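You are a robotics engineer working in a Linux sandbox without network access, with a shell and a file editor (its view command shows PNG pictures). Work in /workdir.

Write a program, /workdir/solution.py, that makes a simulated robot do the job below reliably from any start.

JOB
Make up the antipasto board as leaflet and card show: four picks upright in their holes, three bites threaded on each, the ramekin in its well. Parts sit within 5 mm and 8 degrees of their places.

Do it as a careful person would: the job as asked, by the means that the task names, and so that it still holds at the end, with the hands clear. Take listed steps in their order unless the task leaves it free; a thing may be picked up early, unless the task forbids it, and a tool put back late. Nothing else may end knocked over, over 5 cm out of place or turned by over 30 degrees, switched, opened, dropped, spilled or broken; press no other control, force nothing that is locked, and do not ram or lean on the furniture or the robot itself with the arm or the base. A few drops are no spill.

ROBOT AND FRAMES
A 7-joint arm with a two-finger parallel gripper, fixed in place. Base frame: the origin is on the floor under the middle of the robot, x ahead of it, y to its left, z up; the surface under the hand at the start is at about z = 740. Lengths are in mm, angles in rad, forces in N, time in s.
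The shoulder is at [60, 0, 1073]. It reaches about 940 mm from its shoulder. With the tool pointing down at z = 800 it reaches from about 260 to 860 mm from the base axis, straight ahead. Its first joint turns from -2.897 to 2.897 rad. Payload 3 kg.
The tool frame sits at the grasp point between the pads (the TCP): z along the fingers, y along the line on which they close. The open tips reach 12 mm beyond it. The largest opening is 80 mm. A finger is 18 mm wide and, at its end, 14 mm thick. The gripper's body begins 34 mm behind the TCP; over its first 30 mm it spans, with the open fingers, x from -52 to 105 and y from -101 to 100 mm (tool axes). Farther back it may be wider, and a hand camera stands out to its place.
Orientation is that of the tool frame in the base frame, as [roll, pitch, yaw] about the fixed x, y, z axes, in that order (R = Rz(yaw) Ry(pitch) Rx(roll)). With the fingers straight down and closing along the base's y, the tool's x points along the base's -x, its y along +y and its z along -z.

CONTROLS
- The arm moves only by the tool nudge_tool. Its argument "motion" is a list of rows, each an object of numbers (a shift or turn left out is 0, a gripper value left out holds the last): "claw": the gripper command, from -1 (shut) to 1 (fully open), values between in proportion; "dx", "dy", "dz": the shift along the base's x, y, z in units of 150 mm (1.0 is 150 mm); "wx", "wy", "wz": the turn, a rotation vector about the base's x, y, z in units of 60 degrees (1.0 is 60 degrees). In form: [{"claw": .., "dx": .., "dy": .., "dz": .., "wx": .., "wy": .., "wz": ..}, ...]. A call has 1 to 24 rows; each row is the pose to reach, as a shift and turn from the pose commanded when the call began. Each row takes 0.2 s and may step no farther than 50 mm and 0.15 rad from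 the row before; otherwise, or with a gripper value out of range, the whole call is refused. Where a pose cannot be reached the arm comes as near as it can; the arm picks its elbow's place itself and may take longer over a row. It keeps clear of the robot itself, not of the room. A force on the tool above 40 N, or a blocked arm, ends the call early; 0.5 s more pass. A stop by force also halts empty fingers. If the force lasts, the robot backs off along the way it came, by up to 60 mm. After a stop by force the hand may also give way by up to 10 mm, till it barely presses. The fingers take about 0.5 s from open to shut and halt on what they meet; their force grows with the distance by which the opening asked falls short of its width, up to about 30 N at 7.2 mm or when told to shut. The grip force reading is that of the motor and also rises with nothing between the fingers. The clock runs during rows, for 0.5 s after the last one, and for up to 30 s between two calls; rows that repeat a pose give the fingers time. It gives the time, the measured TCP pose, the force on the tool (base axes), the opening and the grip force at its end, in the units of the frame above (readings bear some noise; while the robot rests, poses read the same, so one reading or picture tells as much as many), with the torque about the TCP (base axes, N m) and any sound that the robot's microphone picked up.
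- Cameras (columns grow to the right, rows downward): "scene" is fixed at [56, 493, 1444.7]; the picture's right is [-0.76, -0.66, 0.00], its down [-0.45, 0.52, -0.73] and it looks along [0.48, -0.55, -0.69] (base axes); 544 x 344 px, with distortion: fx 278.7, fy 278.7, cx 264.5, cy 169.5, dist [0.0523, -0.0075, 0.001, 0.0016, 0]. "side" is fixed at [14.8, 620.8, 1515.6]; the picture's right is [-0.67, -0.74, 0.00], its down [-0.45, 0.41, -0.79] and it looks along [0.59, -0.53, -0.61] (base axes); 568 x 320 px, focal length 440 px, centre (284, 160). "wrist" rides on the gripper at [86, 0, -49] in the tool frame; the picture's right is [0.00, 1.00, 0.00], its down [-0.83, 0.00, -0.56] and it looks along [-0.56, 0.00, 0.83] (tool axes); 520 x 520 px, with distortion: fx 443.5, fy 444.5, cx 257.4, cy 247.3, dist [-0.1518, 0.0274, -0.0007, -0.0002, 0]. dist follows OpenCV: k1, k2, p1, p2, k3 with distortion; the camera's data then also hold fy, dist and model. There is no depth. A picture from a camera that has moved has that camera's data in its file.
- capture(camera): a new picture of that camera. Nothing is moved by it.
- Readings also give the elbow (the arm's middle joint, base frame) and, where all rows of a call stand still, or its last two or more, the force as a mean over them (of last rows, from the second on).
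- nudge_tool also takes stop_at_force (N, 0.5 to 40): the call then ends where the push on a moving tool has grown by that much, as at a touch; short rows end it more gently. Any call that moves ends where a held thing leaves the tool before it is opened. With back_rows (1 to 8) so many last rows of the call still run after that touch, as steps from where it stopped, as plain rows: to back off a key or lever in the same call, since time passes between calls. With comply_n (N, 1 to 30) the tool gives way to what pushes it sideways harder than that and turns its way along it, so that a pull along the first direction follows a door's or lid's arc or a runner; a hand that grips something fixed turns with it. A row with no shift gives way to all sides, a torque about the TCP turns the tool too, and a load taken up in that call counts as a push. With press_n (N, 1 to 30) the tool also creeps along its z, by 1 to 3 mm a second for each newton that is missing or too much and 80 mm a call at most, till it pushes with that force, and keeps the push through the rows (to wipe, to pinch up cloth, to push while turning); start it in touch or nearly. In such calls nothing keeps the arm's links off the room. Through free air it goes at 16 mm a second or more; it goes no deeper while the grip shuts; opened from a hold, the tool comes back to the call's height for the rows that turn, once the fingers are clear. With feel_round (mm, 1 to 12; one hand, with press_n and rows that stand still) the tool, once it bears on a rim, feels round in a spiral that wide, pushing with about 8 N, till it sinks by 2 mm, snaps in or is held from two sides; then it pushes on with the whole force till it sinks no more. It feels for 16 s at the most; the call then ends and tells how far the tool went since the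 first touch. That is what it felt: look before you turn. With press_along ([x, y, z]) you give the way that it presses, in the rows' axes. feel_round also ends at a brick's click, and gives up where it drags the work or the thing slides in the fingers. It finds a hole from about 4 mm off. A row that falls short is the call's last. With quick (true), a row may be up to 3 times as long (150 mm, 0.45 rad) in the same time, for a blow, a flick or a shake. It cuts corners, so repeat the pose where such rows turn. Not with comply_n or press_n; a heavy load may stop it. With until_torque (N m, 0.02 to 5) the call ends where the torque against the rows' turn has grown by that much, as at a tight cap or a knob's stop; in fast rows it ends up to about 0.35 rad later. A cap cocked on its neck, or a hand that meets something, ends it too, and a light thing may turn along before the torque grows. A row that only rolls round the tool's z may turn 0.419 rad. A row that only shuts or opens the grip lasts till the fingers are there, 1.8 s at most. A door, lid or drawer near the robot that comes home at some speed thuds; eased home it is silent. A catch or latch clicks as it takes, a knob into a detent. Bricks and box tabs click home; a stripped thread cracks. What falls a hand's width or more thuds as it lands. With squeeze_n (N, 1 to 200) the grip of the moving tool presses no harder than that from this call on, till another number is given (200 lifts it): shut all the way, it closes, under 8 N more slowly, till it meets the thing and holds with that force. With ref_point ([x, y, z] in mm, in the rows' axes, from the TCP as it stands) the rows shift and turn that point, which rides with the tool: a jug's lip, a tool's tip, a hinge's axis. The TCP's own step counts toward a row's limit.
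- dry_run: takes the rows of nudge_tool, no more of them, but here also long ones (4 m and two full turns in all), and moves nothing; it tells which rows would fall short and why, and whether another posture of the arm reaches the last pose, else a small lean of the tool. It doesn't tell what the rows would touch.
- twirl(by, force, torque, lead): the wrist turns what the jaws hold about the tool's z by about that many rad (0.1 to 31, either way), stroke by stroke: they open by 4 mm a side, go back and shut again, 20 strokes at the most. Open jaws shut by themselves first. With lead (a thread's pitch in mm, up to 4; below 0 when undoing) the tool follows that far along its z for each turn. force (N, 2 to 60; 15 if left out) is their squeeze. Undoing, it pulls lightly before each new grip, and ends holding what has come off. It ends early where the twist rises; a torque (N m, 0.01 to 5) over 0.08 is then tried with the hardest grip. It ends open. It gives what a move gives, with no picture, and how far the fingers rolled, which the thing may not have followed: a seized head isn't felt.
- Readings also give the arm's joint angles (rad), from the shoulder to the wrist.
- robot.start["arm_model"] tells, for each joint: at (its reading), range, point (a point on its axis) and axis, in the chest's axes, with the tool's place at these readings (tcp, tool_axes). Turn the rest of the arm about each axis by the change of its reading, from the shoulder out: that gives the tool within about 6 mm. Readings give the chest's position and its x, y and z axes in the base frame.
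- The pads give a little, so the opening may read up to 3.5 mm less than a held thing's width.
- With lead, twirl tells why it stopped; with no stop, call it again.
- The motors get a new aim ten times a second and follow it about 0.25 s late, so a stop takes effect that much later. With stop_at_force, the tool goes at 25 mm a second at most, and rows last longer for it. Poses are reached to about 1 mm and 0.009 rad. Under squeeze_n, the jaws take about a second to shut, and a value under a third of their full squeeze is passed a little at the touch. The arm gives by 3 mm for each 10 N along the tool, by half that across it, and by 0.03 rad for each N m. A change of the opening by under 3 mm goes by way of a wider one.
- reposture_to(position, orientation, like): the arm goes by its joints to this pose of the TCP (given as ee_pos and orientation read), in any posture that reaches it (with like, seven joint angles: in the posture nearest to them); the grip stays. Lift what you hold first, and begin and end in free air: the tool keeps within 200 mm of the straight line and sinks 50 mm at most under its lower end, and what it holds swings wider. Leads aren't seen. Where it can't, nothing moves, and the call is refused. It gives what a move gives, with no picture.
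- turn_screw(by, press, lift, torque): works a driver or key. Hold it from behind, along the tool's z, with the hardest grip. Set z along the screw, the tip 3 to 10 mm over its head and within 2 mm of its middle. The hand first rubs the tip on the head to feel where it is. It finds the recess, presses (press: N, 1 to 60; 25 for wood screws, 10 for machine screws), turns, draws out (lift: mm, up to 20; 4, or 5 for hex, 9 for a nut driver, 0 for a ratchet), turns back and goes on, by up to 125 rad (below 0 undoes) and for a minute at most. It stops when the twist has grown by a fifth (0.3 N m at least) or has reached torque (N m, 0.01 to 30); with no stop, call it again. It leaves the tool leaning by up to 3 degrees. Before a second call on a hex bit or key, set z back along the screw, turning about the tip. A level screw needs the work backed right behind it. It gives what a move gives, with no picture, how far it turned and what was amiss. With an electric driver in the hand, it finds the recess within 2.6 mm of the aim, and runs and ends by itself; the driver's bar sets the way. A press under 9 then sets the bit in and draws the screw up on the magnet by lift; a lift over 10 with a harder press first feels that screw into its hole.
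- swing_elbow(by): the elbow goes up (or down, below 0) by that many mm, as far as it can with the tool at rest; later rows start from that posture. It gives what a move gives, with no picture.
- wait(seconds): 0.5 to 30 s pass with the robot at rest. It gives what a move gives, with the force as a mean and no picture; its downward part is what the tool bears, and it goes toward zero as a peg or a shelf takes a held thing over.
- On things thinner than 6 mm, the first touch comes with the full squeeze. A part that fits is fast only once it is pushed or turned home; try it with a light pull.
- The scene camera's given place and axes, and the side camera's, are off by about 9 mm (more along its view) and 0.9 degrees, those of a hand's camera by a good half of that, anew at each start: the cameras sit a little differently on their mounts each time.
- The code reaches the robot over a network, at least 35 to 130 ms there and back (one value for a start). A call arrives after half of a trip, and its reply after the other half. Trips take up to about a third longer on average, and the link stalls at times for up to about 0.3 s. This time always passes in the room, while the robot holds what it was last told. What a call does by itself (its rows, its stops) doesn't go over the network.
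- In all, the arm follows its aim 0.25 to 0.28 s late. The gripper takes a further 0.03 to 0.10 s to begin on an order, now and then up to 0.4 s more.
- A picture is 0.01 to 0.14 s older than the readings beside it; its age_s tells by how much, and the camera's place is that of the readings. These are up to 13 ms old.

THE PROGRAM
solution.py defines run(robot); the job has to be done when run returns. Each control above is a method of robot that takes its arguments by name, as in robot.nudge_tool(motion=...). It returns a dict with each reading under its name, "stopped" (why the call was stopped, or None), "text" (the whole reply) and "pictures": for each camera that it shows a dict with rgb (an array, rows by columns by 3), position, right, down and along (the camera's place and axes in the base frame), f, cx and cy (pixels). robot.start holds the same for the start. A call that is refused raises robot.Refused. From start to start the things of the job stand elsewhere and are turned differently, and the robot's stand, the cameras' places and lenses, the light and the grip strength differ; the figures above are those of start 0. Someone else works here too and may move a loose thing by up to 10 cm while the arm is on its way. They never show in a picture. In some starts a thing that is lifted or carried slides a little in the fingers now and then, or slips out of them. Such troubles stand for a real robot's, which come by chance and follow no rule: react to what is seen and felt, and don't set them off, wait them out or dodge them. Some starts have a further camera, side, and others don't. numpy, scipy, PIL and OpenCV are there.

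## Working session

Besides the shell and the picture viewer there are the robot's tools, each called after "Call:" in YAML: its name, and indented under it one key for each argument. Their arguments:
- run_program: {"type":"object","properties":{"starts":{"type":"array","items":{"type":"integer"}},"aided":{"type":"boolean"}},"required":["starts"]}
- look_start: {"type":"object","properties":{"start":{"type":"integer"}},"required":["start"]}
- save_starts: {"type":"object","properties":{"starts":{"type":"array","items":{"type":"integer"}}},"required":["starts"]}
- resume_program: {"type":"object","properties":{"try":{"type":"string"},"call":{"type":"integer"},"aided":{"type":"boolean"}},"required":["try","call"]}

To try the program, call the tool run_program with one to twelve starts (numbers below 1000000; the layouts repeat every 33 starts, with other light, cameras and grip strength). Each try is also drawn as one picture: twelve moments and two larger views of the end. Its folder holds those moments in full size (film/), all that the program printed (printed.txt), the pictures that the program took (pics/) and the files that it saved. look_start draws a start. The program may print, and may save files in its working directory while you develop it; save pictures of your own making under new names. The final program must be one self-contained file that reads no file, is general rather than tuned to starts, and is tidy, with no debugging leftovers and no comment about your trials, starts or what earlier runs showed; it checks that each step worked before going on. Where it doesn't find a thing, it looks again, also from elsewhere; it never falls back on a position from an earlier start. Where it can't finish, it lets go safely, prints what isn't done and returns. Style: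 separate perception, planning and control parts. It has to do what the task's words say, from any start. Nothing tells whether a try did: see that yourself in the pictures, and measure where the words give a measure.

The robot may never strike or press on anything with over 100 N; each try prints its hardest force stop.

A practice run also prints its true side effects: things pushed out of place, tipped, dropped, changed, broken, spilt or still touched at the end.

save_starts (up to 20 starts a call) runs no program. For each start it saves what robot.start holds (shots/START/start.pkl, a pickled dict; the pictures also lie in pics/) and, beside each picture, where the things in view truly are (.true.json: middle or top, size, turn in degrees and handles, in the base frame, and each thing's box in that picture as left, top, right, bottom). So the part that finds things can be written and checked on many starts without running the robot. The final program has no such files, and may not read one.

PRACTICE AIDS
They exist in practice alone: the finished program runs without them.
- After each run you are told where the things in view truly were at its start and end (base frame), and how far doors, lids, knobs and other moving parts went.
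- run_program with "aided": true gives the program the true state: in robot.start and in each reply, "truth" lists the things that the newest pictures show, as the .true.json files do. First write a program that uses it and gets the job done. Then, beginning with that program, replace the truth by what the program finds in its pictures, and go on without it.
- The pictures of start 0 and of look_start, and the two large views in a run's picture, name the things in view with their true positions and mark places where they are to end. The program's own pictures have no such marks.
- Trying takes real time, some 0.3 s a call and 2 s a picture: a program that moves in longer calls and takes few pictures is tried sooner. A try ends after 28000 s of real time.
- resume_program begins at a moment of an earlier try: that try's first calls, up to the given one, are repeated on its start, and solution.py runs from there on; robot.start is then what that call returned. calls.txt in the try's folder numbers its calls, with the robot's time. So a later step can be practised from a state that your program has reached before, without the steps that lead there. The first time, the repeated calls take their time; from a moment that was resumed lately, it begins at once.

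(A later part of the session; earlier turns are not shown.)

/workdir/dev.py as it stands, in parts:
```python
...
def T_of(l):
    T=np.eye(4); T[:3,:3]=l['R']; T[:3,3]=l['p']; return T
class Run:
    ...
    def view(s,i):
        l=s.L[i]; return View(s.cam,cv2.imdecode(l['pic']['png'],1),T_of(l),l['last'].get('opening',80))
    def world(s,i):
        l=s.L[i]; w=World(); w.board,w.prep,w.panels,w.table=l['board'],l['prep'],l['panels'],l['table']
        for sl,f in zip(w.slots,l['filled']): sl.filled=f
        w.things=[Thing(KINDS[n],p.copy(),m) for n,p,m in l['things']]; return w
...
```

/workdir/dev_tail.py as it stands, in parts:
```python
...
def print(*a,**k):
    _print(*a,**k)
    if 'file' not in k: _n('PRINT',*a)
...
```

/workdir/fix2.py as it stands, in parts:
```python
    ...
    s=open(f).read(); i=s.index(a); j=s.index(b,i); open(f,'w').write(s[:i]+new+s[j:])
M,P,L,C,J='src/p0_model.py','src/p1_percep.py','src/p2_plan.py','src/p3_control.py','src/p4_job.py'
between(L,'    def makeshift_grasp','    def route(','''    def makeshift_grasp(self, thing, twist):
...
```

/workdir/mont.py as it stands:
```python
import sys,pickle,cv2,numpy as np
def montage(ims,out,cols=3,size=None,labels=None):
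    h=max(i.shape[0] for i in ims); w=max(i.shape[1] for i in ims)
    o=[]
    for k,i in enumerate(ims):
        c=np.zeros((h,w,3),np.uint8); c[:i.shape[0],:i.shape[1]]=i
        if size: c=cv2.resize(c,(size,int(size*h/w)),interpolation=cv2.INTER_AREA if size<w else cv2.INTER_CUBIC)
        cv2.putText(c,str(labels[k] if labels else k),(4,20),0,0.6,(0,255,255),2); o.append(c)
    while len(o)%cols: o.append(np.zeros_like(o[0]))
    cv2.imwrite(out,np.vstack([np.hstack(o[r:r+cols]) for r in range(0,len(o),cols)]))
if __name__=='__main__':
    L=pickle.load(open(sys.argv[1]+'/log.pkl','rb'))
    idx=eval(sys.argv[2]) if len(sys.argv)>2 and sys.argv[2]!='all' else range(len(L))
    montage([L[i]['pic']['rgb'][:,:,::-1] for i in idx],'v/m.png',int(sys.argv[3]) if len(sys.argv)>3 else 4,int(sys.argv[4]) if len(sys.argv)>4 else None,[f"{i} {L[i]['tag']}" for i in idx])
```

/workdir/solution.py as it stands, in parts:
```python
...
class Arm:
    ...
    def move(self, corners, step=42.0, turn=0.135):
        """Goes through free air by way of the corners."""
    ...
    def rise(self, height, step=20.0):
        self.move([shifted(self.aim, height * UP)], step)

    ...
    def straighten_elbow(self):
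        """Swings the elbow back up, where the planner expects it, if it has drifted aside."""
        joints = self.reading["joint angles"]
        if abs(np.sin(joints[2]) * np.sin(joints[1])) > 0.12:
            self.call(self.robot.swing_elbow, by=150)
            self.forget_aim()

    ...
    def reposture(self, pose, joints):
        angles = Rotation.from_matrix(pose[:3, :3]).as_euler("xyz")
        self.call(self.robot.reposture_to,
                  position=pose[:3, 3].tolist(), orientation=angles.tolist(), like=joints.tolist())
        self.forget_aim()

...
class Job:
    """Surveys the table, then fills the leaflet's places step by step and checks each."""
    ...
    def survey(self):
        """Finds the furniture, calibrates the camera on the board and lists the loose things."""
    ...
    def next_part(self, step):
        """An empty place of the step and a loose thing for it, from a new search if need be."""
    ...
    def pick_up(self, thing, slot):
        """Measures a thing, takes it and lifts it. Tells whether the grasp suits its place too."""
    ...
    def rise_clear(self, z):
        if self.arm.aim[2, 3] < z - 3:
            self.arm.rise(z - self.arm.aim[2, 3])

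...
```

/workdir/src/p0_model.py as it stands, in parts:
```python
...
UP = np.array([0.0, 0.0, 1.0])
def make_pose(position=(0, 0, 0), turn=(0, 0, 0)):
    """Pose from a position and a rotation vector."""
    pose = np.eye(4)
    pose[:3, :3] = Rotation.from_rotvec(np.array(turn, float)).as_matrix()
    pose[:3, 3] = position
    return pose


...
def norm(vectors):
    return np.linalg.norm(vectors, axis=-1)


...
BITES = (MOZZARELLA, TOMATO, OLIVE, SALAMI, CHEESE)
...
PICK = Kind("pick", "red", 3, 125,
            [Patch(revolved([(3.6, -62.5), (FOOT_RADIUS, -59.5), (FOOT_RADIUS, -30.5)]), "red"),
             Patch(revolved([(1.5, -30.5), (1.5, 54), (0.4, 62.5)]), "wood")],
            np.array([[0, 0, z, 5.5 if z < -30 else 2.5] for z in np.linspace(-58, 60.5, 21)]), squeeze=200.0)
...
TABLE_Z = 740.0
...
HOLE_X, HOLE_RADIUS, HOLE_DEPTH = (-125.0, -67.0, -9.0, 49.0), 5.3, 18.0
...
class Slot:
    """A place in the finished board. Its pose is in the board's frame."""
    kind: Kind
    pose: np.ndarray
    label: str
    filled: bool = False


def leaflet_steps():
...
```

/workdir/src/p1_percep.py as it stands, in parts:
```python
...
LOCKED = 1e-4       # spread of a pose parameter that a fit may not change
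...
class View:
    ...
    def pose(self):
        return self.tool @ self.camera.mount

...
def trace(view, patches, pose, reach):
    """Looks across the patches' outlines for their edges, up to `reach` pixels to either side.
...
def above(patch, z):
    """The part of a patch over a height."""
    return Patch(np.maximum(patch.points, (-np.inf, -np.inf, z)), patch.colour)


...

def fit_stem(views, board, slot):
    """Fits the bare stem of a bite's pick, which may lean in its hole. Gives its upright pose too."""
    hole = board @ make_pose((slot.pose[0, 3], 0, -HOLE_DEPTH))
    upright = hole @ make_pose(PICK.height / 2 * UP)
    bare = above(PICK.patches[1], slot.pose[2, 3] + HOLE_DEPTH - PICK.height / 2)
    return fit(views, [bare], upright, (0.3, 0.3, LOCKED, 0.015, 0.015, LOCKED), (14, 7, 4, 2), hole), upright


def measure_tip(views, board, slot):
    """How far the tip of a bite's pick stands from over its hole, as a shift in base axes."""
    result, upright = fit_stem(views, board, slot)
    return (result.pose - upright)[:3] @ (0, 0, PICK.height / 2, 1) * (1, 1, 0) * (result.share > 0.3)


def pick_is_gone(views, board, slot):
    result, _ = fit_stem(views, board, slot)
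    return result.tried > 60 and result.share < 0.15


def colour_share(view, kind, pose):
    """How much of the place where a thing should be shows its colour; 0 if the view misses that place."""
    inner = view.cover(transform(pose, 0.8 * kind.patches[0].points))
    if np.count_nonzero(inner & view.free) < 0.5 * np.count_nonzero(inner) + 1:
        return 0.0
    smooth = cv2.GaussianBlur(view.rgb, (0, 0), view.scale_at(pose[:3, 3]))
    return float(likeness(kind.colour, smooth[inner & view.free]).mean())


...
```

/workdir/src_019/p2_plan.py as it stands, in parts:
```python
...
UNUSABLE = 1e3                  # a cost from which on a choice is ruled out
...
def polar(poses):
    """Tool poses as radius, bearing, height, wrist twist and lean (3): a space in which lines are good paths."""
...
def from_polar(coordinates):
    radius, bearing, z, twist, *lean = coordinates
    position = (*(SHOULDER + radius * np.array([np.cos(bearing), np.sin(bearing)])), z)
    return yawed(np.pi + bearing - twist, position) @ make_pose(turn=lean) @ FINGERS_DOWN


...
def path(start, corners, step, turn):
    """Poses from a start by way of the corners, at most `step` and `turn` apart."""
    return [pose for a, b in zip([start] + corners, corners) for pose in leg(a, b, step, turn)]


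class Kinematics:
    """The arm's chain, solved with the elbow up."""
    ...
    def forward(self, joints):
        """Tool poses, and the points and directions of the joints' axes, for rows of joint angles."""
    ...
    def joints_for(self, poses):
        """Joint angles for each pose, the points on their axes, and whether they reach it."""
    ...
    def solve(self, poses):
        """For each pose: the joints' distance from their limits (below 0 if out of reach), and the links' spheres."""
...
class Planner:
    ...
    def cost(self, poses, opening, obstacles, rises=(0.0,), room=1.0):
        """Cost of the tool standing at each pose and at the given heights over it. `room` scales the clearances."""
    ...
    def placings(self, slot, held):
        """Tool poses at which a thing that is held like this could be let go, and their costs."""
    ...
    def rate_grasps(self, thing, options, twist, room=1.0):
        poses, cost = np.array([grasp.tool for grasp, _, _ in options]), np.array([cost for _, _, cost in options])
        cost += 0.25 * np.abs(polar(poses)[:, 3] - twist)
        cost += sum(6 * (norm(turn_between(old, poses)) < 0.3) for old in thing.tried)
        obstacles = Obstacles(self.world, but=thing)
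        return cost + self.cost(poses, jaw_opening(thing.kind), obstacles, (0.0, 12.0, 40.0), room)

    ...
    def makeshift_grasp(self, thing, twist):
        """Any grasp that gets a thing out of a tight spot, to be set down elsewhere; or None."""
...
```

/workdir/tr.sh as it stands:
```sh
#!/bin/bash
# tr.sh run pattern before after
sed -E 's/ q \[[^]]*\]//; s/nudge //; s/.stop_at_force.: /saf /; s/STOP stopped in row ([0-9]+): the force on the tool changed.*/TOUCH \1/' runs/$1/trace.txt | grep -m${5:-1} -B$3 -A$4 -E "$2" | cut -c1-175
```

```bash
cd /workdir; sed -n '515,532p' runs/020_start77/calls.txt | cut -c1-250;  grep -n "^51[89] \|^52[0-2] " runs/020_start77/trace.txt | cut -c1-300; cat > t_k.py <<'E'
from dev import *
R=Run('020_start77'); K=Kinematics(R.S)
for i in (154,155,156):
    T=T_of(R.L[i]); print(polar(T), K.joints_for(T[None])[0], K.solve(T[None])[0], R.L[i]['last']['joint angles'])
E
python3 t_k.py; sed -n '/    def rate_grasps(/,/    def route(/p' src/p2_plan.py
```

```text
515 1042.4 s nudge_tool
516 1043.9 s nudge_tool
517 1049.4 s nudge_tool
518 1051.7 s nudge_tool
519 1052.5 s nudge_tool
520 1053.7 s nudge_tool
521 1055.0 s nudge_tool
522 1055.8 s nudge_tool
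523 1056.9 s nudge_tool
524 1058.2 s nudge_tool
525 1059.0 s nudge_tool
526 1060.2 s nudge_tool
527 1061.6 s nudge_tool
528 1062.5 s nudge_tool
529 1063.6 s nudge_tool
530 1065.0 s nudge_tool
531 1065.9 s nudge_tool
532 1067.0 s nudge_tool
738:518 t1052 nudge 24  go<mind_posture<free_hand [366.0, 161.5, 1006.8] op 19.7 F [-0.1, 0.2, -0.4] q [-0.6, -0.6, 1.1, 2.5, -2.9, -0.6, 0.5]  
739:519 t1052 nudge 20  go<mind_posture<free_hand [369.4, 161.9, 1006.5] op 19.7 F [0.3, 0.1, -0.2] q [-0.6, -0.6, 1.1, 2.5, -2.8, -0.6, 0.6]  
741:520 t1054 nudge 2  free_hand [369.2, 162.0, 1006.5] op 19.7 F [-0.1, -0.3, 0.7] q [-0.6, -0.6, 1.1, 2.5, -2.8, -0.6, 0.6]  
742:521 t1055 nudge 24  go<mind_posture<free_hand [371.2, 163.2, 1005.2] op 19.7 F [0.2, 0.6, -0.2] q [-0.6, -0.6, 1.1, 2.5, -2.9, -0.6, 0.6]  
743:522 t1056 nudge 17  go<mind_posture<free_hand [373.8, 163.8, 1005.2] op 19.7 F [-0.5, -0.8, -0.2] q [-0.6, -0.6, 1.1, 2.5, -2.8, -0.6, 0.6]  
[346.38   0.76 973.7    1.81   0.     0.     0.  ] [[ 0.76 -0.48  0.    2.83  0.    0.8   1.81]] [0.21] [-0.195, -0.817, 1.007, 2.77, 0.787, 1.054, 1.213]
[331.64   0.49 807.3   -2.6   -0.    -0.55   0.  ] [[ 0.46  0.09  0.    2.8  -2.3   0.35 -0.36]] [0.23] [0.414, 0.094, 0.047, 2.805, -2.297, 0.358, -0.365]
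[332.07   0.49 757.    -2.6   -0.    -0.55   0.  ] [[ 0.51  0.3   0.    2.73 -2.44  0.45 -0.15]] [0.31] [0.454, 0.295, 0.049, 2.733, -2.438, 0.463, -0.168]
    def rate_grasps(self, thing, options, twist, room=1.0):
        poses, cost = np.array([grasp.tool for grasp, _, _ in options]), np.array([cost for _, _, cost in options])
        cost += 0.25 * np.abs(polar(poses)[:, 3] - twist)
        cost += sum(6 * (norm(turn_between(old, poses)) < 0.3) for old in thing.tried)
        obstacles = Obstacles(self.world, but=thing)
        return cost + self.cost(poses, jaw_opening(thing.kind), obstacles, (0.0, 12.0, 40.0), room)

    def grasp(self, thing, slot, twist):
        """The grasp that suits both where a thing lies and its slot, or None."""
        spins = HEADINGS[::6] if thing.kind.square else HEADINGS
        tilts = (-60, -50, -40, -30, -22, -15, -8, 0, 10, 20, 30, 40, 50, 60, 70, 80, 90)
        farthest = 15.0 if thing.kind is PICK and is_lying(thing.pose) else 9.5
        options = self.grasps_round(thing, [grip_height(thing.kind)], spins, tilts, [0], farthest)
        if not options:
            return None
        cost, tilts = self.rate_grasps(thing, options, twist), np.array([tilt for _, tilt, _ in options])
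        total = np.full(len(options), np.inf)
        for index in np.argsort(cost):
            if cost[index] < min(total.min(), UNUSABLE) and np.all(np.isinf(total[tilts == tilts[index]])):
                total[index] = cost[index] + self.placings(slot, options[index][0].held)[1].min()
        return options[np.argmin(total)][0] if total.min() < UNUSABLE else None

    def makeshift_grasp(self, thing, twist):
        """Any grasp that gets a thing out of a tight spot, to be set down elsewhere; or None."""
        kind = thing.kind
        if stands_in_socket(kind, thing.pose):
            return None
        heights = np.arange(-18, 55, 12) if kind is PICK else [grip_height(kind)]
        spins, farthest = np.arange(48) * np.pi / 24, 9.5 if kind is RAMEKIN else 16.0
        for step in (10, 5):
            rolls = range(-20, 21, step) if kind in BITES else [0]
            options = self.grasps_round(thing, heights, spins, range(-90, 91, step), rolls, farthest)
            if kind in BITES and tilt_of(thing.pose) > 0.15:
                balls = self.grasps_round(thing, heights, spins, range(-50, 51, step), rolls, farthest, as_ball=True)
                options += [(grasp, tilt, cost + 2) for grasp, tilt, cost in balls]
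            batches = [options[i:i + 1000] for i in range(0, len(options), 1000)]
            cost = [each for batch in batches for each in self.rate_grasps(thing, batch, twist, 0.7)]
            if min(cost, default=UNUSABLE) < UNUSABLE:
                return options[np.argmin(cost)][0]
        return None

    def route(self, start, goal, opening, load=None):
```

```bash
cd /workdir; cat > mine3.py <<'E'
import re,glob,numpy as np
for f in sorted(sum([glob.glob(f'runs/{p}_*/trace.txt') for p in ('015','017','019','020')],[])):
    Q=np.array([[float(x) for x in m.split(',')] for m in re.findall(r' q \[(.*?)\]',open(f).read())])
    if np.abs(Q[:,4]).max()>1.3 or Q[:,5].min()<0.35: print(f.split('/')[1],'q5',Q[:,4].min(),Q[:,4].max(),'q6',Q[:,5].min(),'q3',np.abs(Q[:,2]).max(), 'q6 at max q5',Q[np.abs(Q[:,4]).argmax(),5])
E
python3 mine3.py; cat > t_k.py <<'E'
from dev import *
R=Run('020_start77'); K=Kinematics(R.S)
q0=np.array([-0.6, -0.6, 1.1, 2.5, -2.8, -0.6, 0.6])
rest = from_polar((530, 0.48, TABLE_Z + 360, 0, 0, 0, 0)); q1=K.joints_for(rest[None])[0][0]; print(q1)
T=K.forward(q0+np.linspace(0,1,11)[:,None]*(q1-q0))[0]
for t in T: print(t[:3,3].round(),t[:3,2])
E
python3 t_k.py; ./tr.sh 020_start81 "PRINT olive on pick 2: found no grasp" 8 1;  ./tr.sh 020_start78 "PRINT mozzarella on pick 1: TEST" 5 30 | grep -v " pic "
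```

```text
015_start40 q5 -2.6 0.6 q6 0.3 q3 0.8 q6 at max q5 1.5
015_start42 q5 -0.8 1.7 q6 0.4 q3 1.0 q6 at max q5 1.0
015_start45 q5 -1.1 0.8 q6 0.3 q3 1.1 q6 at max q5 0.5
015_start46 q5 -1.0 0.9 q6 0.3 q3 0.6 q6 at max q5 0.3
015_start49 q5 -1.1 0.7 q6 0.2 q3 1.0 q6 at max q5 0.4
017_start52 q5 -0.4 1.8 q6 0.3 q3 2.8 q6 at max q5 1.5
017_start53 q5 -0.7 0.7 q6 0.2 q3 0.9 q6 at max q5 0.4
017_start54 q5 -2.3 0.6 q6 0.3 q3 0.8 q6 at max q5 0.9
019_start64 q5 -0.6 1.4 q6 0.4 q3 1.1 q6 at max q5 1.1
019_start65 q5 -1.9 1.2 q6 0.1 q3 1.4 q6 at max q5 0.5
019_start66 q5 -2.5 1.3 q6 0.2 q3 2.1 q6 at max q5 0.6
019_start73 q5 -2.5 0.8 q6 0.3 q3 0.7 q6 at max q5 1.4
019_start85 q5 -1.1 0.6 q6 0.3 q3 0.9 q6 at max q5 1.6
020_start75 q5 -0.8 1.8 q6 0.4 q3 1.0 q6 at max q5 1.2
020_start76 q5 -1.7 0.6 q6 0.2 q3 0.9 q6 at max q5 0.3
020_start77 q5 -2.9 1.6 q6 -0.6 q3 1.4 q6 at max q5 -0.6
020_start78 q5 -0.6 0.5 q6 -0.4 q3 2.1 q6 at max q5 0.2
020_start79 q5 -1.2 0.6 q6 0.3 q3 0.9 q6 at max q5 0.3
020_start80 q5 -0.4 0.6 q6 0.3 q3 0.8 q6 at max q5 0.7
[ 0.48 -0.07  0.    2.08  0.    1.13 -0.  ]
[356. 165. 999.] [ 0.45 -0.13 -0.89]
[ 393.  243. 1027.] [ 0.59  0.13 -0.8 ]
[ 432.  301. 1077.] [ 0.71  0.28 -0.64]
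[ 473.  330. 1137.] [ 0.82  0.31 -0.48]
[ 514.  330. 1188.] [ 0.89  0.23 -0.39]
[ 551.  308. 1219.] [ 0.92  0.09 -0.39]
[ 578.  276. 1224.] [ 0.87 -0.06 -0.49]
[ 591.  246. 1204.] [ 0.75 -0.15 -0.65]
[ 586.  228. 1169.] [ 0.54 -0.18 -0.82]
[ 565.  227. 1131.] [ 0.28 -0.12 -0.95]
[ 530.  245. 1100.] [ 0.  0. -1.]
    measure olive [305.5  72.1 752.5] tilt 78 share 0.57/74
480 t1002 12  go<look_at<locate<_locate2<pick_up [349.3, 156.3, 869.9] op 32.7 F [0.4, 0.3, 0.6]  
481 pic 145 look_at<locate<_locate2<pick_up 
482 t1007 24  go<look_at<locate<_locate2<pick_up [391.4, -12.0, 937.4] op 32.7 F [-0.6, 0.3, 0.2]  
483 t1009 4  go<look_at<locate<_locate2<pick_up [390.7, -15.1, 938.8] op 32.7 F [-0.9, 0.5, 0.6]  
484 pic 146 look_at<locate<_locate2<pick_up 
    measure olive [306.   72.1 750.9] tilt 85 share 0.43/163
485 t1012 swing 0 {'by': 150} pick_up [390.8, -15.5, 939.1] op 32.7 F [-0.2, 0.4, -0.5]  
PRINT olive on pick 2: found no grasp for the olive
486 t1028 24  go<look_at<examine<pick_up [336.2, 62.3, 984.7] op 32.7 F [-0.3, -1.1, -0.5]  
106 t202 13  rise_clear<_put2 [536.5, -362.2, 950.4] op 26.4 F [0.3, -0.4, -0.4]  
107 t208 24  go<_put2 [492.3, 53.3, 949.6] op 26.4 F [-0.4, -0.1, 0.2]  
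108 t211 13  go<_put2 [484.8, 66.0, 781.7] op 26.4 F [0.9, 0.4, -0.1]  
109 t212 2  _put2 [484.8, 66.0, 781.7] op 40.7 F [0.0, 0.4, -0.4]  
HEARD  [[1.0, 0.0, 0.0], [0.0, 1.0, 0.0], [0.0, 0.0, 1.0]] heard: thud
PRINT mozzarella on pick 1: TEST drop
110 t216 18  rise_clear<mind_posture<free_hand [483.9, 66.4, 999.2] op 40.7 F [-0.5, -0.5, -0.2]  
111 t221 24  go<mind_posture<free_hand [564.8, 78.1, 1078.7] op 40.7 F [0.6, -1.2, -0.7]  
112 t224 11  go<mind_posture<free_hand [583.8, 83.1, 1098.7] op 40.7 F [-0.9, 0.8, -0.6]  
113 t226 repos 0 {'position': [583.7166994126861, 81.36841375055859, 1100.0], 'orientation': [-3.141592653589793, 0.0, -2.987457757526757], 'like': [0.15430538348463402, -0.07
114 t232 24  go<look_at<examine<pick_up [479.7, -482.9, 929.9] op 40.7 F [0.8, -0.4, -0.9]  
115 t236 15  go<look_at<examine<pick_up [238.0, -663.7, 856.4] op 40.7 F [0.8, -1.0, -0.2]  
117 t240 16  go<look_at<examine<pick_up [219.7, -684.5, 855.7] op 40.7 F [-0.3, 0.4, -0.8]  
    measure mozzarella [ 241.5 -686.7  753.6] tilt 0 share 0.91/160
119 t242 swing 0 {'by': 150} pick_up [219.7, -684.6, 855.8] op 40.7 F [-0.2, 0.8, 0.3]  
120 t244 5  go<reach_round<pick_up [242.3, -686.9, 807.2] op 40.7 F [-0.5, 0.3, 0.3]  
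    fit reach_round d [-0.2 -0.   0. ] [ 241.2 -686.7  753.6] tilt 0 share 0.88/114
122 t245 2  reach_round<pick_up [242.4, -685.9, 790.6] op 40.7 F [-0.4, 0.2, -0.6]  
123 t247 9 {saf 4.0} reach_round<pick_up [240.6, -685.9, 754.6] op 40.7 F [0.2, -0.8, 1.1]  
124 t249 2 {'squeeze_n': 15.0} pick_up [240.7, -685.9, 754.7] op 26.3 F [-0.4, -0.4, 0.0]  
    measure_held mozzarella was [-0.9  0.   1. ] now [-0.4  0.   1.6] turn [-0.  -0.2 -0. ] share 0.81/113
126 t251 7  pick_up [240.7, -685.3, 800.9] op 26.3 F [0.1, 1.1, 0.2]  
127 t256 24  go<hover<put_in<_put2 [642.7, -375.7, 902.2] op 26.3 F [0.2, -0.3, -0.6]  
128 t258 8  go<hover<put_in<_put2 [679.7, -308.0, 917.4] op 26.3 F [0.3, 0.7, 0.6]  
    measure_held mozzarella was [-0.4  0.   1.6] now [-0.7  0.   1.8] turn [-0.1 -0.1 -0. ] share 0.75/112
    fit board_is_still_there d [0.8 0.2 0. ] [ 583.5 -231.6  772. ] tilt 0 share 0.76/279
    fit fit_stem d [-0.2  0.  -0. ] [ 680.5 -309.3  816.5] tilt 0 share 0.65/70
    measure_tip [-0.4  0.1 -0. ]
130 t260 3  thread<put_in<_put2 [679.6, -308.4, 898.8] op 26.3 F [-0.3, 0.3, 0.2]  
131 t264 15 {saf 2.5} thread<put_in<_put2 [680.2, -307.7, 884.0] op 26.3 F [-0.1, 0.9, 0.1]  
132 t266 12 {saf 4.0} thread<put_in<_put2 [679.1, -308.1, 854.6] op 26.3 F [-0.3, -0.3, -0.4]  
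```

```bash
cd /workdir; cat > test_tail2.py <<'E'

def _test_run(self):
    arm=self.arm; arm.asked_opening=0; K=self.planner.kinematics
    rest = from_polar((530, polar(self.arm.aim)[1], TABLE_Z + 360, 0, 0, 0, 0)); q1=K.joints_for(rest[None])[0][0]
    print('q',arm.reading['joint angles'],arm.reading['ee_pos'])
    try: arm.reposture(rest,q1); print('direct ok'); return
    except Setback as e: print('direct',e)
    for share in (1/3,1/2,1):
        q0=np.array(arm.reading['joint angles']); q=q0+share*(q1-q0)
        try: arm.reposture(K.forward(q[None])[0][0],q); print(share,'ok',q.round(2),arm.reading['joint angles'],arm.reading['ee_pos'],arm.reading['opening'])
        except Setback as e: print(share,q.round(2),e)
Job.run=_test_run; Job.finish=lambda self:None
E
cat src/p*.py test_tail2.py > solution.py
```

```text
(no output)
```

Call:
resume_program:
  try: "020_start77"
  call: 519
  aided: true

```text
start 77: the program crashed; ended at 1063 s after 0 calls; force stops 0; side effects: none; picture: runs/021_start77/film.png
truly, at the start (base frame, mm): antipasto board middle [574.0, 127.0, 756.0], turned -6.0 degrees; cocktail pick middle [687.0, 456.0, 812.0], turned -75.0 degrees; cocktail pick middle [698.0, 418.0, 812.0], turned -75.0 degrees; cocktail pick middle [708.0, 379.0, 812.0], turned -75.0 degrees; cocktail pick middle [719.0, 340.0, 812.0], turned -75.0 degrees; olive ramekin middle [489.0, 347.0, 757.0], turned -136.0 degrees; mozzarella ball middle [753.0, -296.0, 752.0], turned 160.0 degrees; cherry tomato middle [599.0, -313.0, 752.0], turned -4.0 degrees; green olive middle [419.0, -201.0, 752.0], turned -68.0 degrees; salami chunk middle [681.0, -87.0, 758.0], turned 43.0 degrees; cheese cube middle [474.0, -127.0, 750.0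], turned 174.0 degrees; green olive middle [760.0, -232.0, 752.0], turned 134.0 degrees; mozzarella ball middle [755.0, -173.0, 752.0], turned 100.0 degrees; cherry tomato middle [628.0, -94.0, 762.0], turned 81.0 degrees; green olive middle [465.0, -310.0, 752.0], turned 4.0 degrees; salami chunk middle [601.0, -262.0, 758.0], turned -116.0 degrees
truly, at the end (base frame, mm): antipasto board middle [574.0, 127.0, 756.0], turned -6.0 degrees; cocktail pick middle [623.0, 122.0, 816.0], turned -16.0 degrees; cocktail pick middle [565.0, 128.0, 816.0], turned -21.0 degrees; cocktail pick middle [507.0, 133.0, 816.0], turned -16.0 degrees; cocktail pick middle [449.0, 139.0, 816.0], turned -177.0 degrees; olive ramekin middle [489.0, 347.0, 757.0], turned -136.0 degrees; mozzarella ball middle [450.0, 138.0, 798.0], turned -148.0 degrees; cherry tomato middle [599.0, -313.0, 752.0], turned -4.0 degrees; green olive middle [419.0, -201.0, 752.0], turned -68.0 degrees; salami chunk middle [507.0, 133.0, 794.0], turned 61.0 degrees; cheese cube middle [333.0, 332.0, 750.0], turned -127.0 degrees; green olive middle [760.0, -232.0, 752.0], turned 134.0 degrees; mozzarella ball middle [764.0, -162.0, 752.0], turned 98.0 degrees; cherry tomato middle [628.0, -94.0, 762.0], turned 81.0 degrees; green olive middle [465.0, -310.0, 752.0], turned 4.0 degrees; salami chunk middle [600.0, -261.0, 758.0], turned -116.0 degrees
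Traceback (most recent call last):
  File "solution.py", line 1881, in run
    job = Job(robot)
  File "solution.py", line 1462, in __init__
    self.camera = Camera(robot.start["pictures"]["wrist"], self.arm.pose)
                         ~~~~~~~~~~~~~~~~~~~~~~~^^^^^^^^^
KeyError: 'wrist'
```

```bash
cd /workdir; cat > test_tail2.py <<'E'

def _test_run(self):
    arm=self.arm; K=self.planner.kinematics
    def show(t): print(t,np.round(arm.reading['joint angles'],2).tolist(),arm.reading['ee_pos'])
    arm.move([from_polar((400,0.5,1050,0,0,0,0))]); arm.straighten_elbow()
    arm.move([from_polar((346,0.76,973,1.81,0,0,0))]); arm.straighten_elbow()
    arm.move([from_polar((332,0.49,830,-2.6,0,-0.55,0))]); show('low')
    with suppress(Setback): arm.rise(170)
    show('risen')
    rest = from_polar((530, polar(self.arm.aim)[1], TABLE_Z + 360, 0, 0, 0, 0)); q1=K.joints_for(rest[None])[0][0]
    with suppress(Setback): arm.move([rest])
    show('went')
    try: arm.reposture(rest,q1); show('direct ok'); return
    except Setback as e: print('direct',e)
    for share in (1/3,1/2,1):
        q0=np.array(arm.reading['joint angles']); q=q0+share*(q1-q0)
        try: arm.reposture(K.forward(q[None])[0][0],q); show(f'{share} ok {q.round(2)}')
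        except Setback as e: print(share,q.round(2),e)
Job.run=_test_run; Job.finish=lambda self:None
E
cat src/p*.py test_tail2.py > solution.py
```

```text
(no output)
```

Call:
run_program:
  starts: [77]
  aided: true

```text
start 77: the program ran to its end; ended at 35 s after 10 calls; force stops 0; side effects: none; picture: runs/022_start77/film.png
truly, at the start (base frame, mm): antipasto board middle [574.0, 127.0, 756.0], turned -6.0 degrees; cocktail pick middle [687.0, 456.0, 812.0], turned -75.0 degrees; cocktail pick middle [698.0, 418.0, 812.0], turned -75.0 degrees; cocktail pick middle [708.0, 379.0, 812.0], turned -75.0 degrees; cocktail pick middle [719.0, 340.0, 812.0], turned -75.0 degrees; olive ramekin middle [489.0, 347.0, 757.0], turned -136.0 degrees; mozzarella ball middle [753.0, -296.0, 752.0], turned 160.0 degrees; cherry tomato middle [599.0, -313.0, 752.0], turned -4.0 degrees; green olive middle [419.0, -201.0, 752.0], turned -68.0 degrees; salami chunk middle [681.0, -87.0, 758.0], turned 43.0 degrees; cheese cube middle [474.0, -127.0, 750.0], turned 174.0 degrees; green olive middle [760.0, -232.0, 752.0], turned 134.0 degrees; mozzarella ball middle [755.0, -173.0, 752.0], turned 100.0 degrees; cherry tomato middle [628.0, -94.0, 762.0], turned 81.0 degrees; green olive middle [465.0, -310.0, 752.0], turned 4.0 degrees; salami chunk middle [601.0, -262.0, 758.0], turned -116.0 degrees
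truly, at the end (base frame, mm): antipasto board middle [574.0, 127.0, 756.0], turned -6.0 degrees; cocktail pick middle [687.0, 456.0, 812.0], turned -75.0 degrees; cocktail pick middle [698.0, 418.0, 812.0], turned -75.0 degrees; cocktail pick middle [708.0, 379.0, 812.0], turned -75.0 degrees; cocktail pick middle [719.0, 340.0, 812.0], turned -75.0 degrees; olive ramekin middle [489.0, 347.0, 757.0], turned -136.0 degrees; mozzarella ball middle [753.0, -296.0, 752.0], turned 160.0 degrees; cherry tomato middle [599.0, -313.0, 752.0], turned -4.0 degrees; green olive middle [419.0, -201.0, 752.0], turned -68.0 degrees; salami chunk middle [681.0, -87.0, 758.0], turned 43.0 degrees; cheese cube middle [474.0, -127.0, 750.0], turned 174.0 degrees; green olive middle [760.0, -232.0, 752.0], turned 134.0 degrees; mozzarella ball middle [755.0, -173.0, 752.0], turned 100.0 degrees; cherry tomato middle [628.0, -94.0, 762.0], turned 81.0 degrees; green olive middle [465.0, -310.0, 752.0], turned 4.0 degrees; salami chunk middle [601.0, -262.0, 758.0], turned -116.0 degrees
low [0.61, 0.0, -0.17, 2.84, -2.23, 0.32, -0.45] [353.1, 156.2, 829.2]
risen [-0.56, -0.76, 0.89, 2.68, -2.38, -0.55, -0.18] [352.8, 155.7, 999.5]
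went [-0.61, -0.59, 1.11, 2.48, -2.84, -0.57, 0.61] [370.3, 164.5, 1006.2]
direct ok [0.46, -0.07, 0.02, 2.08, 0.0, 1.14, -0.0] [528.0, 249.5, 1099.8]
```

```bash
cd /workdir; grep -h " repos " runs/0*/trace.txt | sed -E "s/\{.*\}//" | cut -c1-150; python3 - <<'E'
s=open('test_tail2.py').read()
s=s.replace("    arm.move([from_polar((400","    self.survey(); slot,thing=self.next_part(self.world.steps[3]); self.pick_up(thing,slot); self.rise_clear(1000)\n    arm.move([from_polar((400")
open('test_tail2.py','w').write(s)
E
cat src/p*.py test_tail2.py > solution.py
```

```text
75 t163 repos 0  unfold_wrist<_test_run [486.5, 143.6, 1100.4] op 16.3 F [0.0, -0.5, 0.2] q [0.4, -0.3, -0.0, 2.3, -0.0, 1.1, 0.0]  
72 t158 repos 0  unfold_wrist<_test_run [450.3, 224.1, 1100.1] op 16.1 F [0.6, 0.4, 0.8] q [0.5, -0.3, -0.0, 2.3, 0.0, 1.1, -0.0]  
27 t72 repos 0  _test_run [587.8, 361.4, 1039.8] op 79.9 F [-1.1, 0.6, -0.8] q [-1.8, -0.4, 2.3, 1.7, 0.3, 1.1, -0.2]  
31 t82 repos 0  mind_posture<free_hand<_test_run [497.9, 298.2, 1100.1] op 79.9 F [-0.1, -0.6, -0.1] q [0.6, -0.1, 0.0, 2.1, 0.0, 1.1, -0.0]  
53 t125 repos 0  _test_run [621.9, -306.9, 1040.4] op 16.1 F [0.6, 0.5, -0.1] q [2.3, -0.3, -2.7, 1.7, -0.1, 1.1, 0.1]  
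57 t136 repos 0  mind_posture<free_hand<_test_run [525.0, -254.5, 1100.0] op 16.1 F [0.2, 0.1, 1.1] q [-0.4, -0.1, -0.1, 2.1, 0.0, 1.1, -0.0]  
287 t577 repos 0  mind_posture<pick_up [585.8, -66.6, 1100.1] op 39.1 F [-0.2, -0.1, -0.1] q [-0.2, -0.1, 0.0, 2.1, 0.0, 1.1, 0.0]  
323 t659 repos 0  mind_posture<free_hand [576.8, 119.5, 1100.3] op 38.7 F [0.1, 0.2, -0.8] q [0.2, -0.1, 0.0, 2.1, 0.0, 1.1, -0.0]  
113 t226 repos 0  mind_posture<free_hand [584.1, 81.6, 1100.3] op 40.7 F [0.1, 0.0, 0.1] q [0.1, -0.1, 0.1, 2.1, 0.0, 1.1, -0.0]  
137 t290 repos 0  mind_posture<pick_up [560.5, -175.0, 1099.9] op 40.6 F [0.6, -0.7, 0.3] q [-0.4, -0.1, 0.0, 2.1, 0.0, 1.1, -0.0]  
```

Call:
run_program:
  starts: [77]
  aided: true

```text
start 77: the program ran to its end; ended at 134 s after 50 calls; force stops 0; side effects: sk olive is still touched; picture: runs/023_start77/film.png
truly, at the start (base frame, mm): antipasto board middle [574.0, 127.0, 756.0], turned -6.0 degrees; cocktail pick middle [687.0, 456.0, 812.0], turned -75.0 degrees; cocktail pick middle [698.0, 418.0, 812.0], turned -75.0 degrees; cocktail pick middle [708.0, 379.0, 812.0], turned -75.0 degrees; cocktail pick middle [719.0, 340.0, 812.0], turned -75.0 degrees; olive ramekin middle [489.0, 347.0, 757.0], turned -136.0 degrees; mozzarella ball middle [753.0, -296.0, 752.0], turned 160.0 degrees; cherry tomato middle [599.0, -313.0, 752.0], turned -4.0 degrees; green olive middle [419.0, -201.0, 752.0], turned -68.0 degrees; salami chunk middle [681.0, -87.0, 758.0], turned 43.0 degrees; cheese cube middle [474.0, -127.0, 750.0], turned 174.0 degrees; green olive middle [760.0, -232.0, 752.0], turned 134.0 degrees; mozzarella ball middle [755.0, -173.0, 752.0], turned 100.0 degrees; cherry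 tomato middle [628.0, -94.0, 762.0], turned 81.0 degrees; green olive middle [465.0, -310.0, 752.0], turned 4.0 degrees; salami chunk middle [601.0, -262.0, 758.0], turned -116.0 degrees
truly, at the end (base frame, mm): antipasto board middle [574.0, 127.0, 756.0], turned -6.0 degrees; cocktail pick middle [687.0, 456.0, 812.0], turned -75.0 degrees; cocktail pick middle [698.0, 418.0, 812.0], turned -75.0 degrees; cocktail pick middle [708.0, 379.0, 812.0], turned -75.0 degrees; cocktail pick middle [719.0, 340.0, 812.0], turned -75.0 degrees; olive ramekin middle [489.0, 347.0, 757.0], turned -136.0 degrees; mozzarella ball middle [753.0, -296.0, 752.0], turned 160.0 degrees; cherry tomato middle [599.0, -313.0, 752.0], turned -4.0 degrees; green olive middle [497.0, 331.0, 1160.0], turned -89.0 degrees; salami chunk middle [681.0, -87.0, 758.0], turned 43.0 degrees; cheese cube middle [474.0, -127.0, 750.0], turned 174.0 degrees; green olive middle [760.0, -232.0, 752.0], turned 134.0 degrees; mozzarella ball middle [755.0, -173.0, 752.0], turned 100.0 degrees; cherry tomato middle [628.0, -94.0, 762.0], turned 81.0 degrees; green olive middle [465.0, -310.0, 752.0], turned 4.0 degrees; salami chunk middle [601.0, -262.0, 758.0], turned -116.0 degrees
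low [0.6, -0.0, -0.16, 2.84, -2.19, 0.31, -0.5] [353.4, 156.2, 831.0]
risen [-0.58, -0.77, 0.9, 2.67, -2.38, -0.56, -0.19] [353.1, 156.2, 1000.5]
went [-0.61, -0.59, 1.1, 2.48, -2.83, -0.57, 0.59] [370.4, 163.9, 1006.3]
direct the robot refused a call (it found no way there; nothing moved)
0.3333333333333333 ok [-0.25 -0.42  0.73  2.34 -1.89 -0.    0.39] [-0.21, -0.4, 0.7, 2.35, -1.88, 0.01, 0.37] [494.7, 330.6, 1161.1]
0.5 [ 0.14 -0.24  0.35  2.21 -0.94  0.57  0.19] the robot refused a call (it found no way there; nothing moved)
1 [ 0.49 -0.07  0.    2.08  0.    1.13 -0.  ] the robot refused a call (it found no way there; nothing moved)
```

```bash
cd /workdir; python3 - <<'E'
p='src/p1_percep.py'; s=open(p).read()
old=s[s.index('def fit_stem('):s.index('def colour_share(')]
new='''def measure_tip(views, board, slot):
    """How far the tip of a bite's pick stands from over its hole, in base axes; None if the pick is gone."""
    hole = board @ make_pose((slot.pose[0, 3], 0, -HOLE_DEPTH))
    pick = hole @ make_pose(PICK.height / 2 * UP)
    bare = above(PICK.patches[1], slot.pose[2, 3] + HOLE_DEPTH - PICK.height / 2)
    result = fit(views, [bare], pick, (0.3, 0.3, LOCKED, 0.04, 0.04, LOCKED), (18, 12, 7, 4, 2), hole)
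    if result.tried > 60 and result.share < 0.15:
        return None
    return (result.pose - pick)[:3] @ (0, 0, PICK.height / 2, 1) * (1, 1, 0) * (result.share > 0.3)


'''
s=s.replace(old,new); open(p,'w').write(s)
E
cat > t_p2.py <<'E'
from dev import *
import os
_fit=fit
def fit(*a,**k):
    global last
    last=_fit(*a,**k); return last
import dev; dev.fit=fit
for r in sorted(glob.glob('runs/0[012]*_start*')):
    run=os.path.basename(r)
    if run<'015' or not os.path.exists(r+'/trace.txt') or not any(x in open(r+'/trace.txt').read() for x in('look_at<sees_in_place','look_at<check_place')): continue
    R=Run(run)
    for i,l in enumerate(R.L):
        if l['tag'].startswith(('sees_in_place','check_place')) and i+1<len(R.L) and R.L[i+1]['tag'].startswith(('look_at<sees','look_at<check')):
            idx=[i]+[j for j in range(i+1,i+4) if j<len(R.L) and R.L[j]['tag'].startswith(('look_at<sees','look_at<check'))]
            w=R.world(i)
            sl=min([s for s in w.slots if s.filled and s.kind in BITES] or [None],key=lambda s:0 if s is None else norm((w.board@s.pose)[:2,3]-l['p'][:2])-0.01*s.pose[2,3])
            if sl is None: continue
            V=[R.view(j) for j in idx]; h=(w.board@sl.pose)[:2,3]
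            tr=[(np.round(2*(np.array(t['centre'][:2])-h),0).tolist(),t['tilt']) for t in R.L[idx[-1]]['truth'] if 'pick' in t['name'] and norm(np.array(t['centre'][:2])-h)<15]
            out=[]
            for VV in (V,V[1:3],V[1:]):
                t=measure_tip(VV,w.board,sl); out.append('%s %.2f/%d'%(None if t is None else t[:2].round(1),last.share,last.tried))
            print(run,i,sl.label,tr,*out,sep=' | ',flush=True)
E
python3 t_p2.py
```

```text
017_start61 | 171 | cheese on pick 4 | [([-1.0, 1.0], 0)] | [-0.2  0.1] 0.61/179 | [-0.   0.6] 0.56/60 | [-0.   0.6] 0.56/60
019_start61 | 87 | cheese on pick 4 | [([-1.0, 1.0], 0)] | [-0.4  0. ] 0.65/172 | [-0.   1.3] 0.57/61 | [-0.   1.3] 0.57/61
019_start65 | 64 | tomato on pick 1 | [] | None 0.05/188 | None 0.01/97 | None 0.01/146
019_start65 | 78 | tomato on pick 1 | [] | None 0.02/226 | None 0.04/98 | None 0.03/146
019_start65 | 100 | tomato on pick 1 | [] | None 0.04/200 | None 0.02/98 | None 0.01/147
019_start65 | 109 | tomato on pick 1 | [] | None 0.05/187 | None 0.03/99 | None 0.02/147
019_start65 | 118 | tomato on pick 1 | [] | None 0.05/186 | None 0.03/98 | None 0.02/148
019_start65 | 130 | tomato on pick 1 | [] | None 0.08/234 | [-0.  0.] 0.15/97 | None 0.13/142
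019_start65 | 139 | tomato on pick 1 | [] | None 0.00/161 | None 0.00/98 | None 0.00/147
019_start65 | 154 | tomato on pick 1 | [] | None 0.02/283 | None 0.00/98 | None 0.00/147
019_start65 | 166 | tomato on pick 1 | [] | None 0.08/275 | None 0.00/98 | None 0.09/146
019_start65 | 188 | olive on pick 1 | [] | None 0.07/109 | [-0. -0.] 0.03/52 | None 0.02/79
019_start65 | 197 | olive on pick 1 | [] | None 0.06/113 | [-0. -0.] 0.03/52 | None 0.02/78
019_start65 | 206 | olive on pick 1 | [] | None 0.06/114 | [-0. -0.] 0.03/52 | None 0.02/79
019_start65 | 215 | olive on pick 1 | [] | None 0.04/115 | [0. 0.] 0.00/52 | None 0.02/78
019_start65 | 236 | olive on pick 1 | [] | None 0.00/90 | [0. 0.] 0.00/52 | None 0.00/78
019_start65 | 249 | olive on pick 1 | [] | None 0.01/126 | [0. 0.] 0.00/52 | None 0.00/78
019_start65 | 258 | olive on pick 1 | [] | None 0.00/78 | [0. 0.] 0.00/52 | None 0.00/78
019_start65 | 270 | olive on pick 1 | [] | None 0.04/153 | [0. 0.] 0.00/52 | None 0.00/78
019_start72 | 103 | olive on pick 4 | [([0.0, 0.0], 0)] | [0.4 0.2] 0.47/53 | [-1.1 -0.5] 0.38/38 | [-1.1 -0.5] 0.38/38
019_start73 | 96 | olive on pick 2 | [([0.0, -1.0], 0)] | [0.4 0.3] 0.57/42 | [ 0.8 -0.9] 0.57/38 | [ 0.8 -0.9] 0.57/38
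020_start75 | 79 | mozzarella on pick 3 | [([-1.0, -0.0], 0)] | [ 0.5 -1. ] 0.75/208 | [-1.5  2.2] 0.73/77 | [-1.5  2.2] 0.73/77
020_start77 | 111 | olive on pick 1 | [([5.0, 0.0], 3)] | [6.  0.2] 0.68/99 | [ 6.2 -0.1] 0.89/52 | [ 6.3 -0. ] 0.74/78
020_start77 | 122 | olive on pick 1 | [([7.0, 4.0], 5)] | [7.4 5.5] 0.52/112 | [7.5 5.4] 0.83/52 | [7.6 5.4] 0.69/74
020_start77 | 131 | olive on pick 1 | [([7.0, 4.0], 4)] | [7.6 3.9] 0.54/111 | [7.7 3.8] 0.88/51 | [7.7 3.8] 0.73/73
020_start77 | 140 | olive on pick 1 | [([3.0, -2.0], 2)] | [ 3.7 -0.3] 0.59/110 | [ 3.8 -0.4] 0.88/52 | [ 3.8 -0.4] 0.76/74
020_start80 | 76 | mozzarella on pick 3 | [([1.0, 0.0], 0)] | [ 0.5 -0.2] 0.69/206 | [1.  0.7] 0.46/76 | [1.  0.7] 0.46/76
020_start81 | 101 | olive on pick 1 | [([8.0, 4.0], 5)] | [8.1 4.8] 0.72/98 | [8.1 4.8] 0.79/53 | [8.2 4.7] 0.81/75
020_start81 | 110 | olive on pick 1 | [([8.0, 4.0], 5)] | [7.9 4.4] 0.67/103 | [8.1 4.4] 0.78/53 | [7.9 4.5] 0.79/76
020_start81 | 126 | olive on pick 1 | [([-0.0, 0.0], 0)] | [0.1 0.3] 0.78/117 | [0.2 0.1] 0.81/58 | [0.1 0.1] 0.77/70
```

```bash
cd /workdir; python3 - <<'E'
p='src/p0_model.py'; s=open(p).read()
s=s.replace('''    label: str
    filled: bool = False
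''','''    label: str
    filled: bool = False
    lean: np.ndarray = field(default_factory=lambda: np.zeros(3))       # for a bite: how far its pick's tip is aside
''')
open(p,'w').write(s)

p='src/p2_plan.py'; s=open(p).read()
old=s[s.index('        cost, tilts = self.rate_grasps(thing, options, twist), np.array'):s.index('    def makeshift_grasp(')]
new='''        cost, tilts = self.rate_grasps(thing, options, twist), np.array([tilt for _, tilt, _ in options])
        total = np.full(len(options), np.inf)
        for index in np.argsort(cost):
            if cost[index] < min(total.min(), UNUSABLE) and np.all(np.isinf(total[tilts == tilts[index]])):
                grasp = options[index][0]
                seats, seat_cost = self.placings(slot, grasp.held)
                total[index] = cost[index] + seat_cost.min()
                if total[index] <= min(total.min(), UNUSABLE) and not self.can_carry(thing.kind, grasp, seats[np.argmin(seat_cost)]):
                    total[index] = UNUSABLE
        return options[np.argmin(total)][0] if total.min() < UNUSABLE else None

'''
print(old)
E
grep -n "over_the_tips\|arm.rise(45" src/*.py
```

```text
        cost, tilts = self.rate_grasps(thing, options, twist), np.array([tilt for _, tilt, _ in options])
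        total = np.full(len(options), np.inf)
        for index in np.argsort(cost):
            if cost[index] < min(total.min(), UNUSABLE) and np.all(np.isinf(total[tilts == tilts[index]])):
                total[index] = cost[index] + self.placings(slot, options[index][0].held)[1].min()
        return options[np.argmin(total)][0] if total.min() < UNUSABLE else None


src/p4_job.py:235:        arm.rise(45, 12.0)
src/p4_job.py:306:    def over_the_tips(self, goal):
src/p4_job.py:317:            self.go(self.tool_for(goal, self.over_the_tips(goal)))
src/p4_job.py:361:            arm.rise(self.tool_for(goal, self.over_the_tips(goal))[2, 3] - arm.aim[2, 3], 10.0)
```

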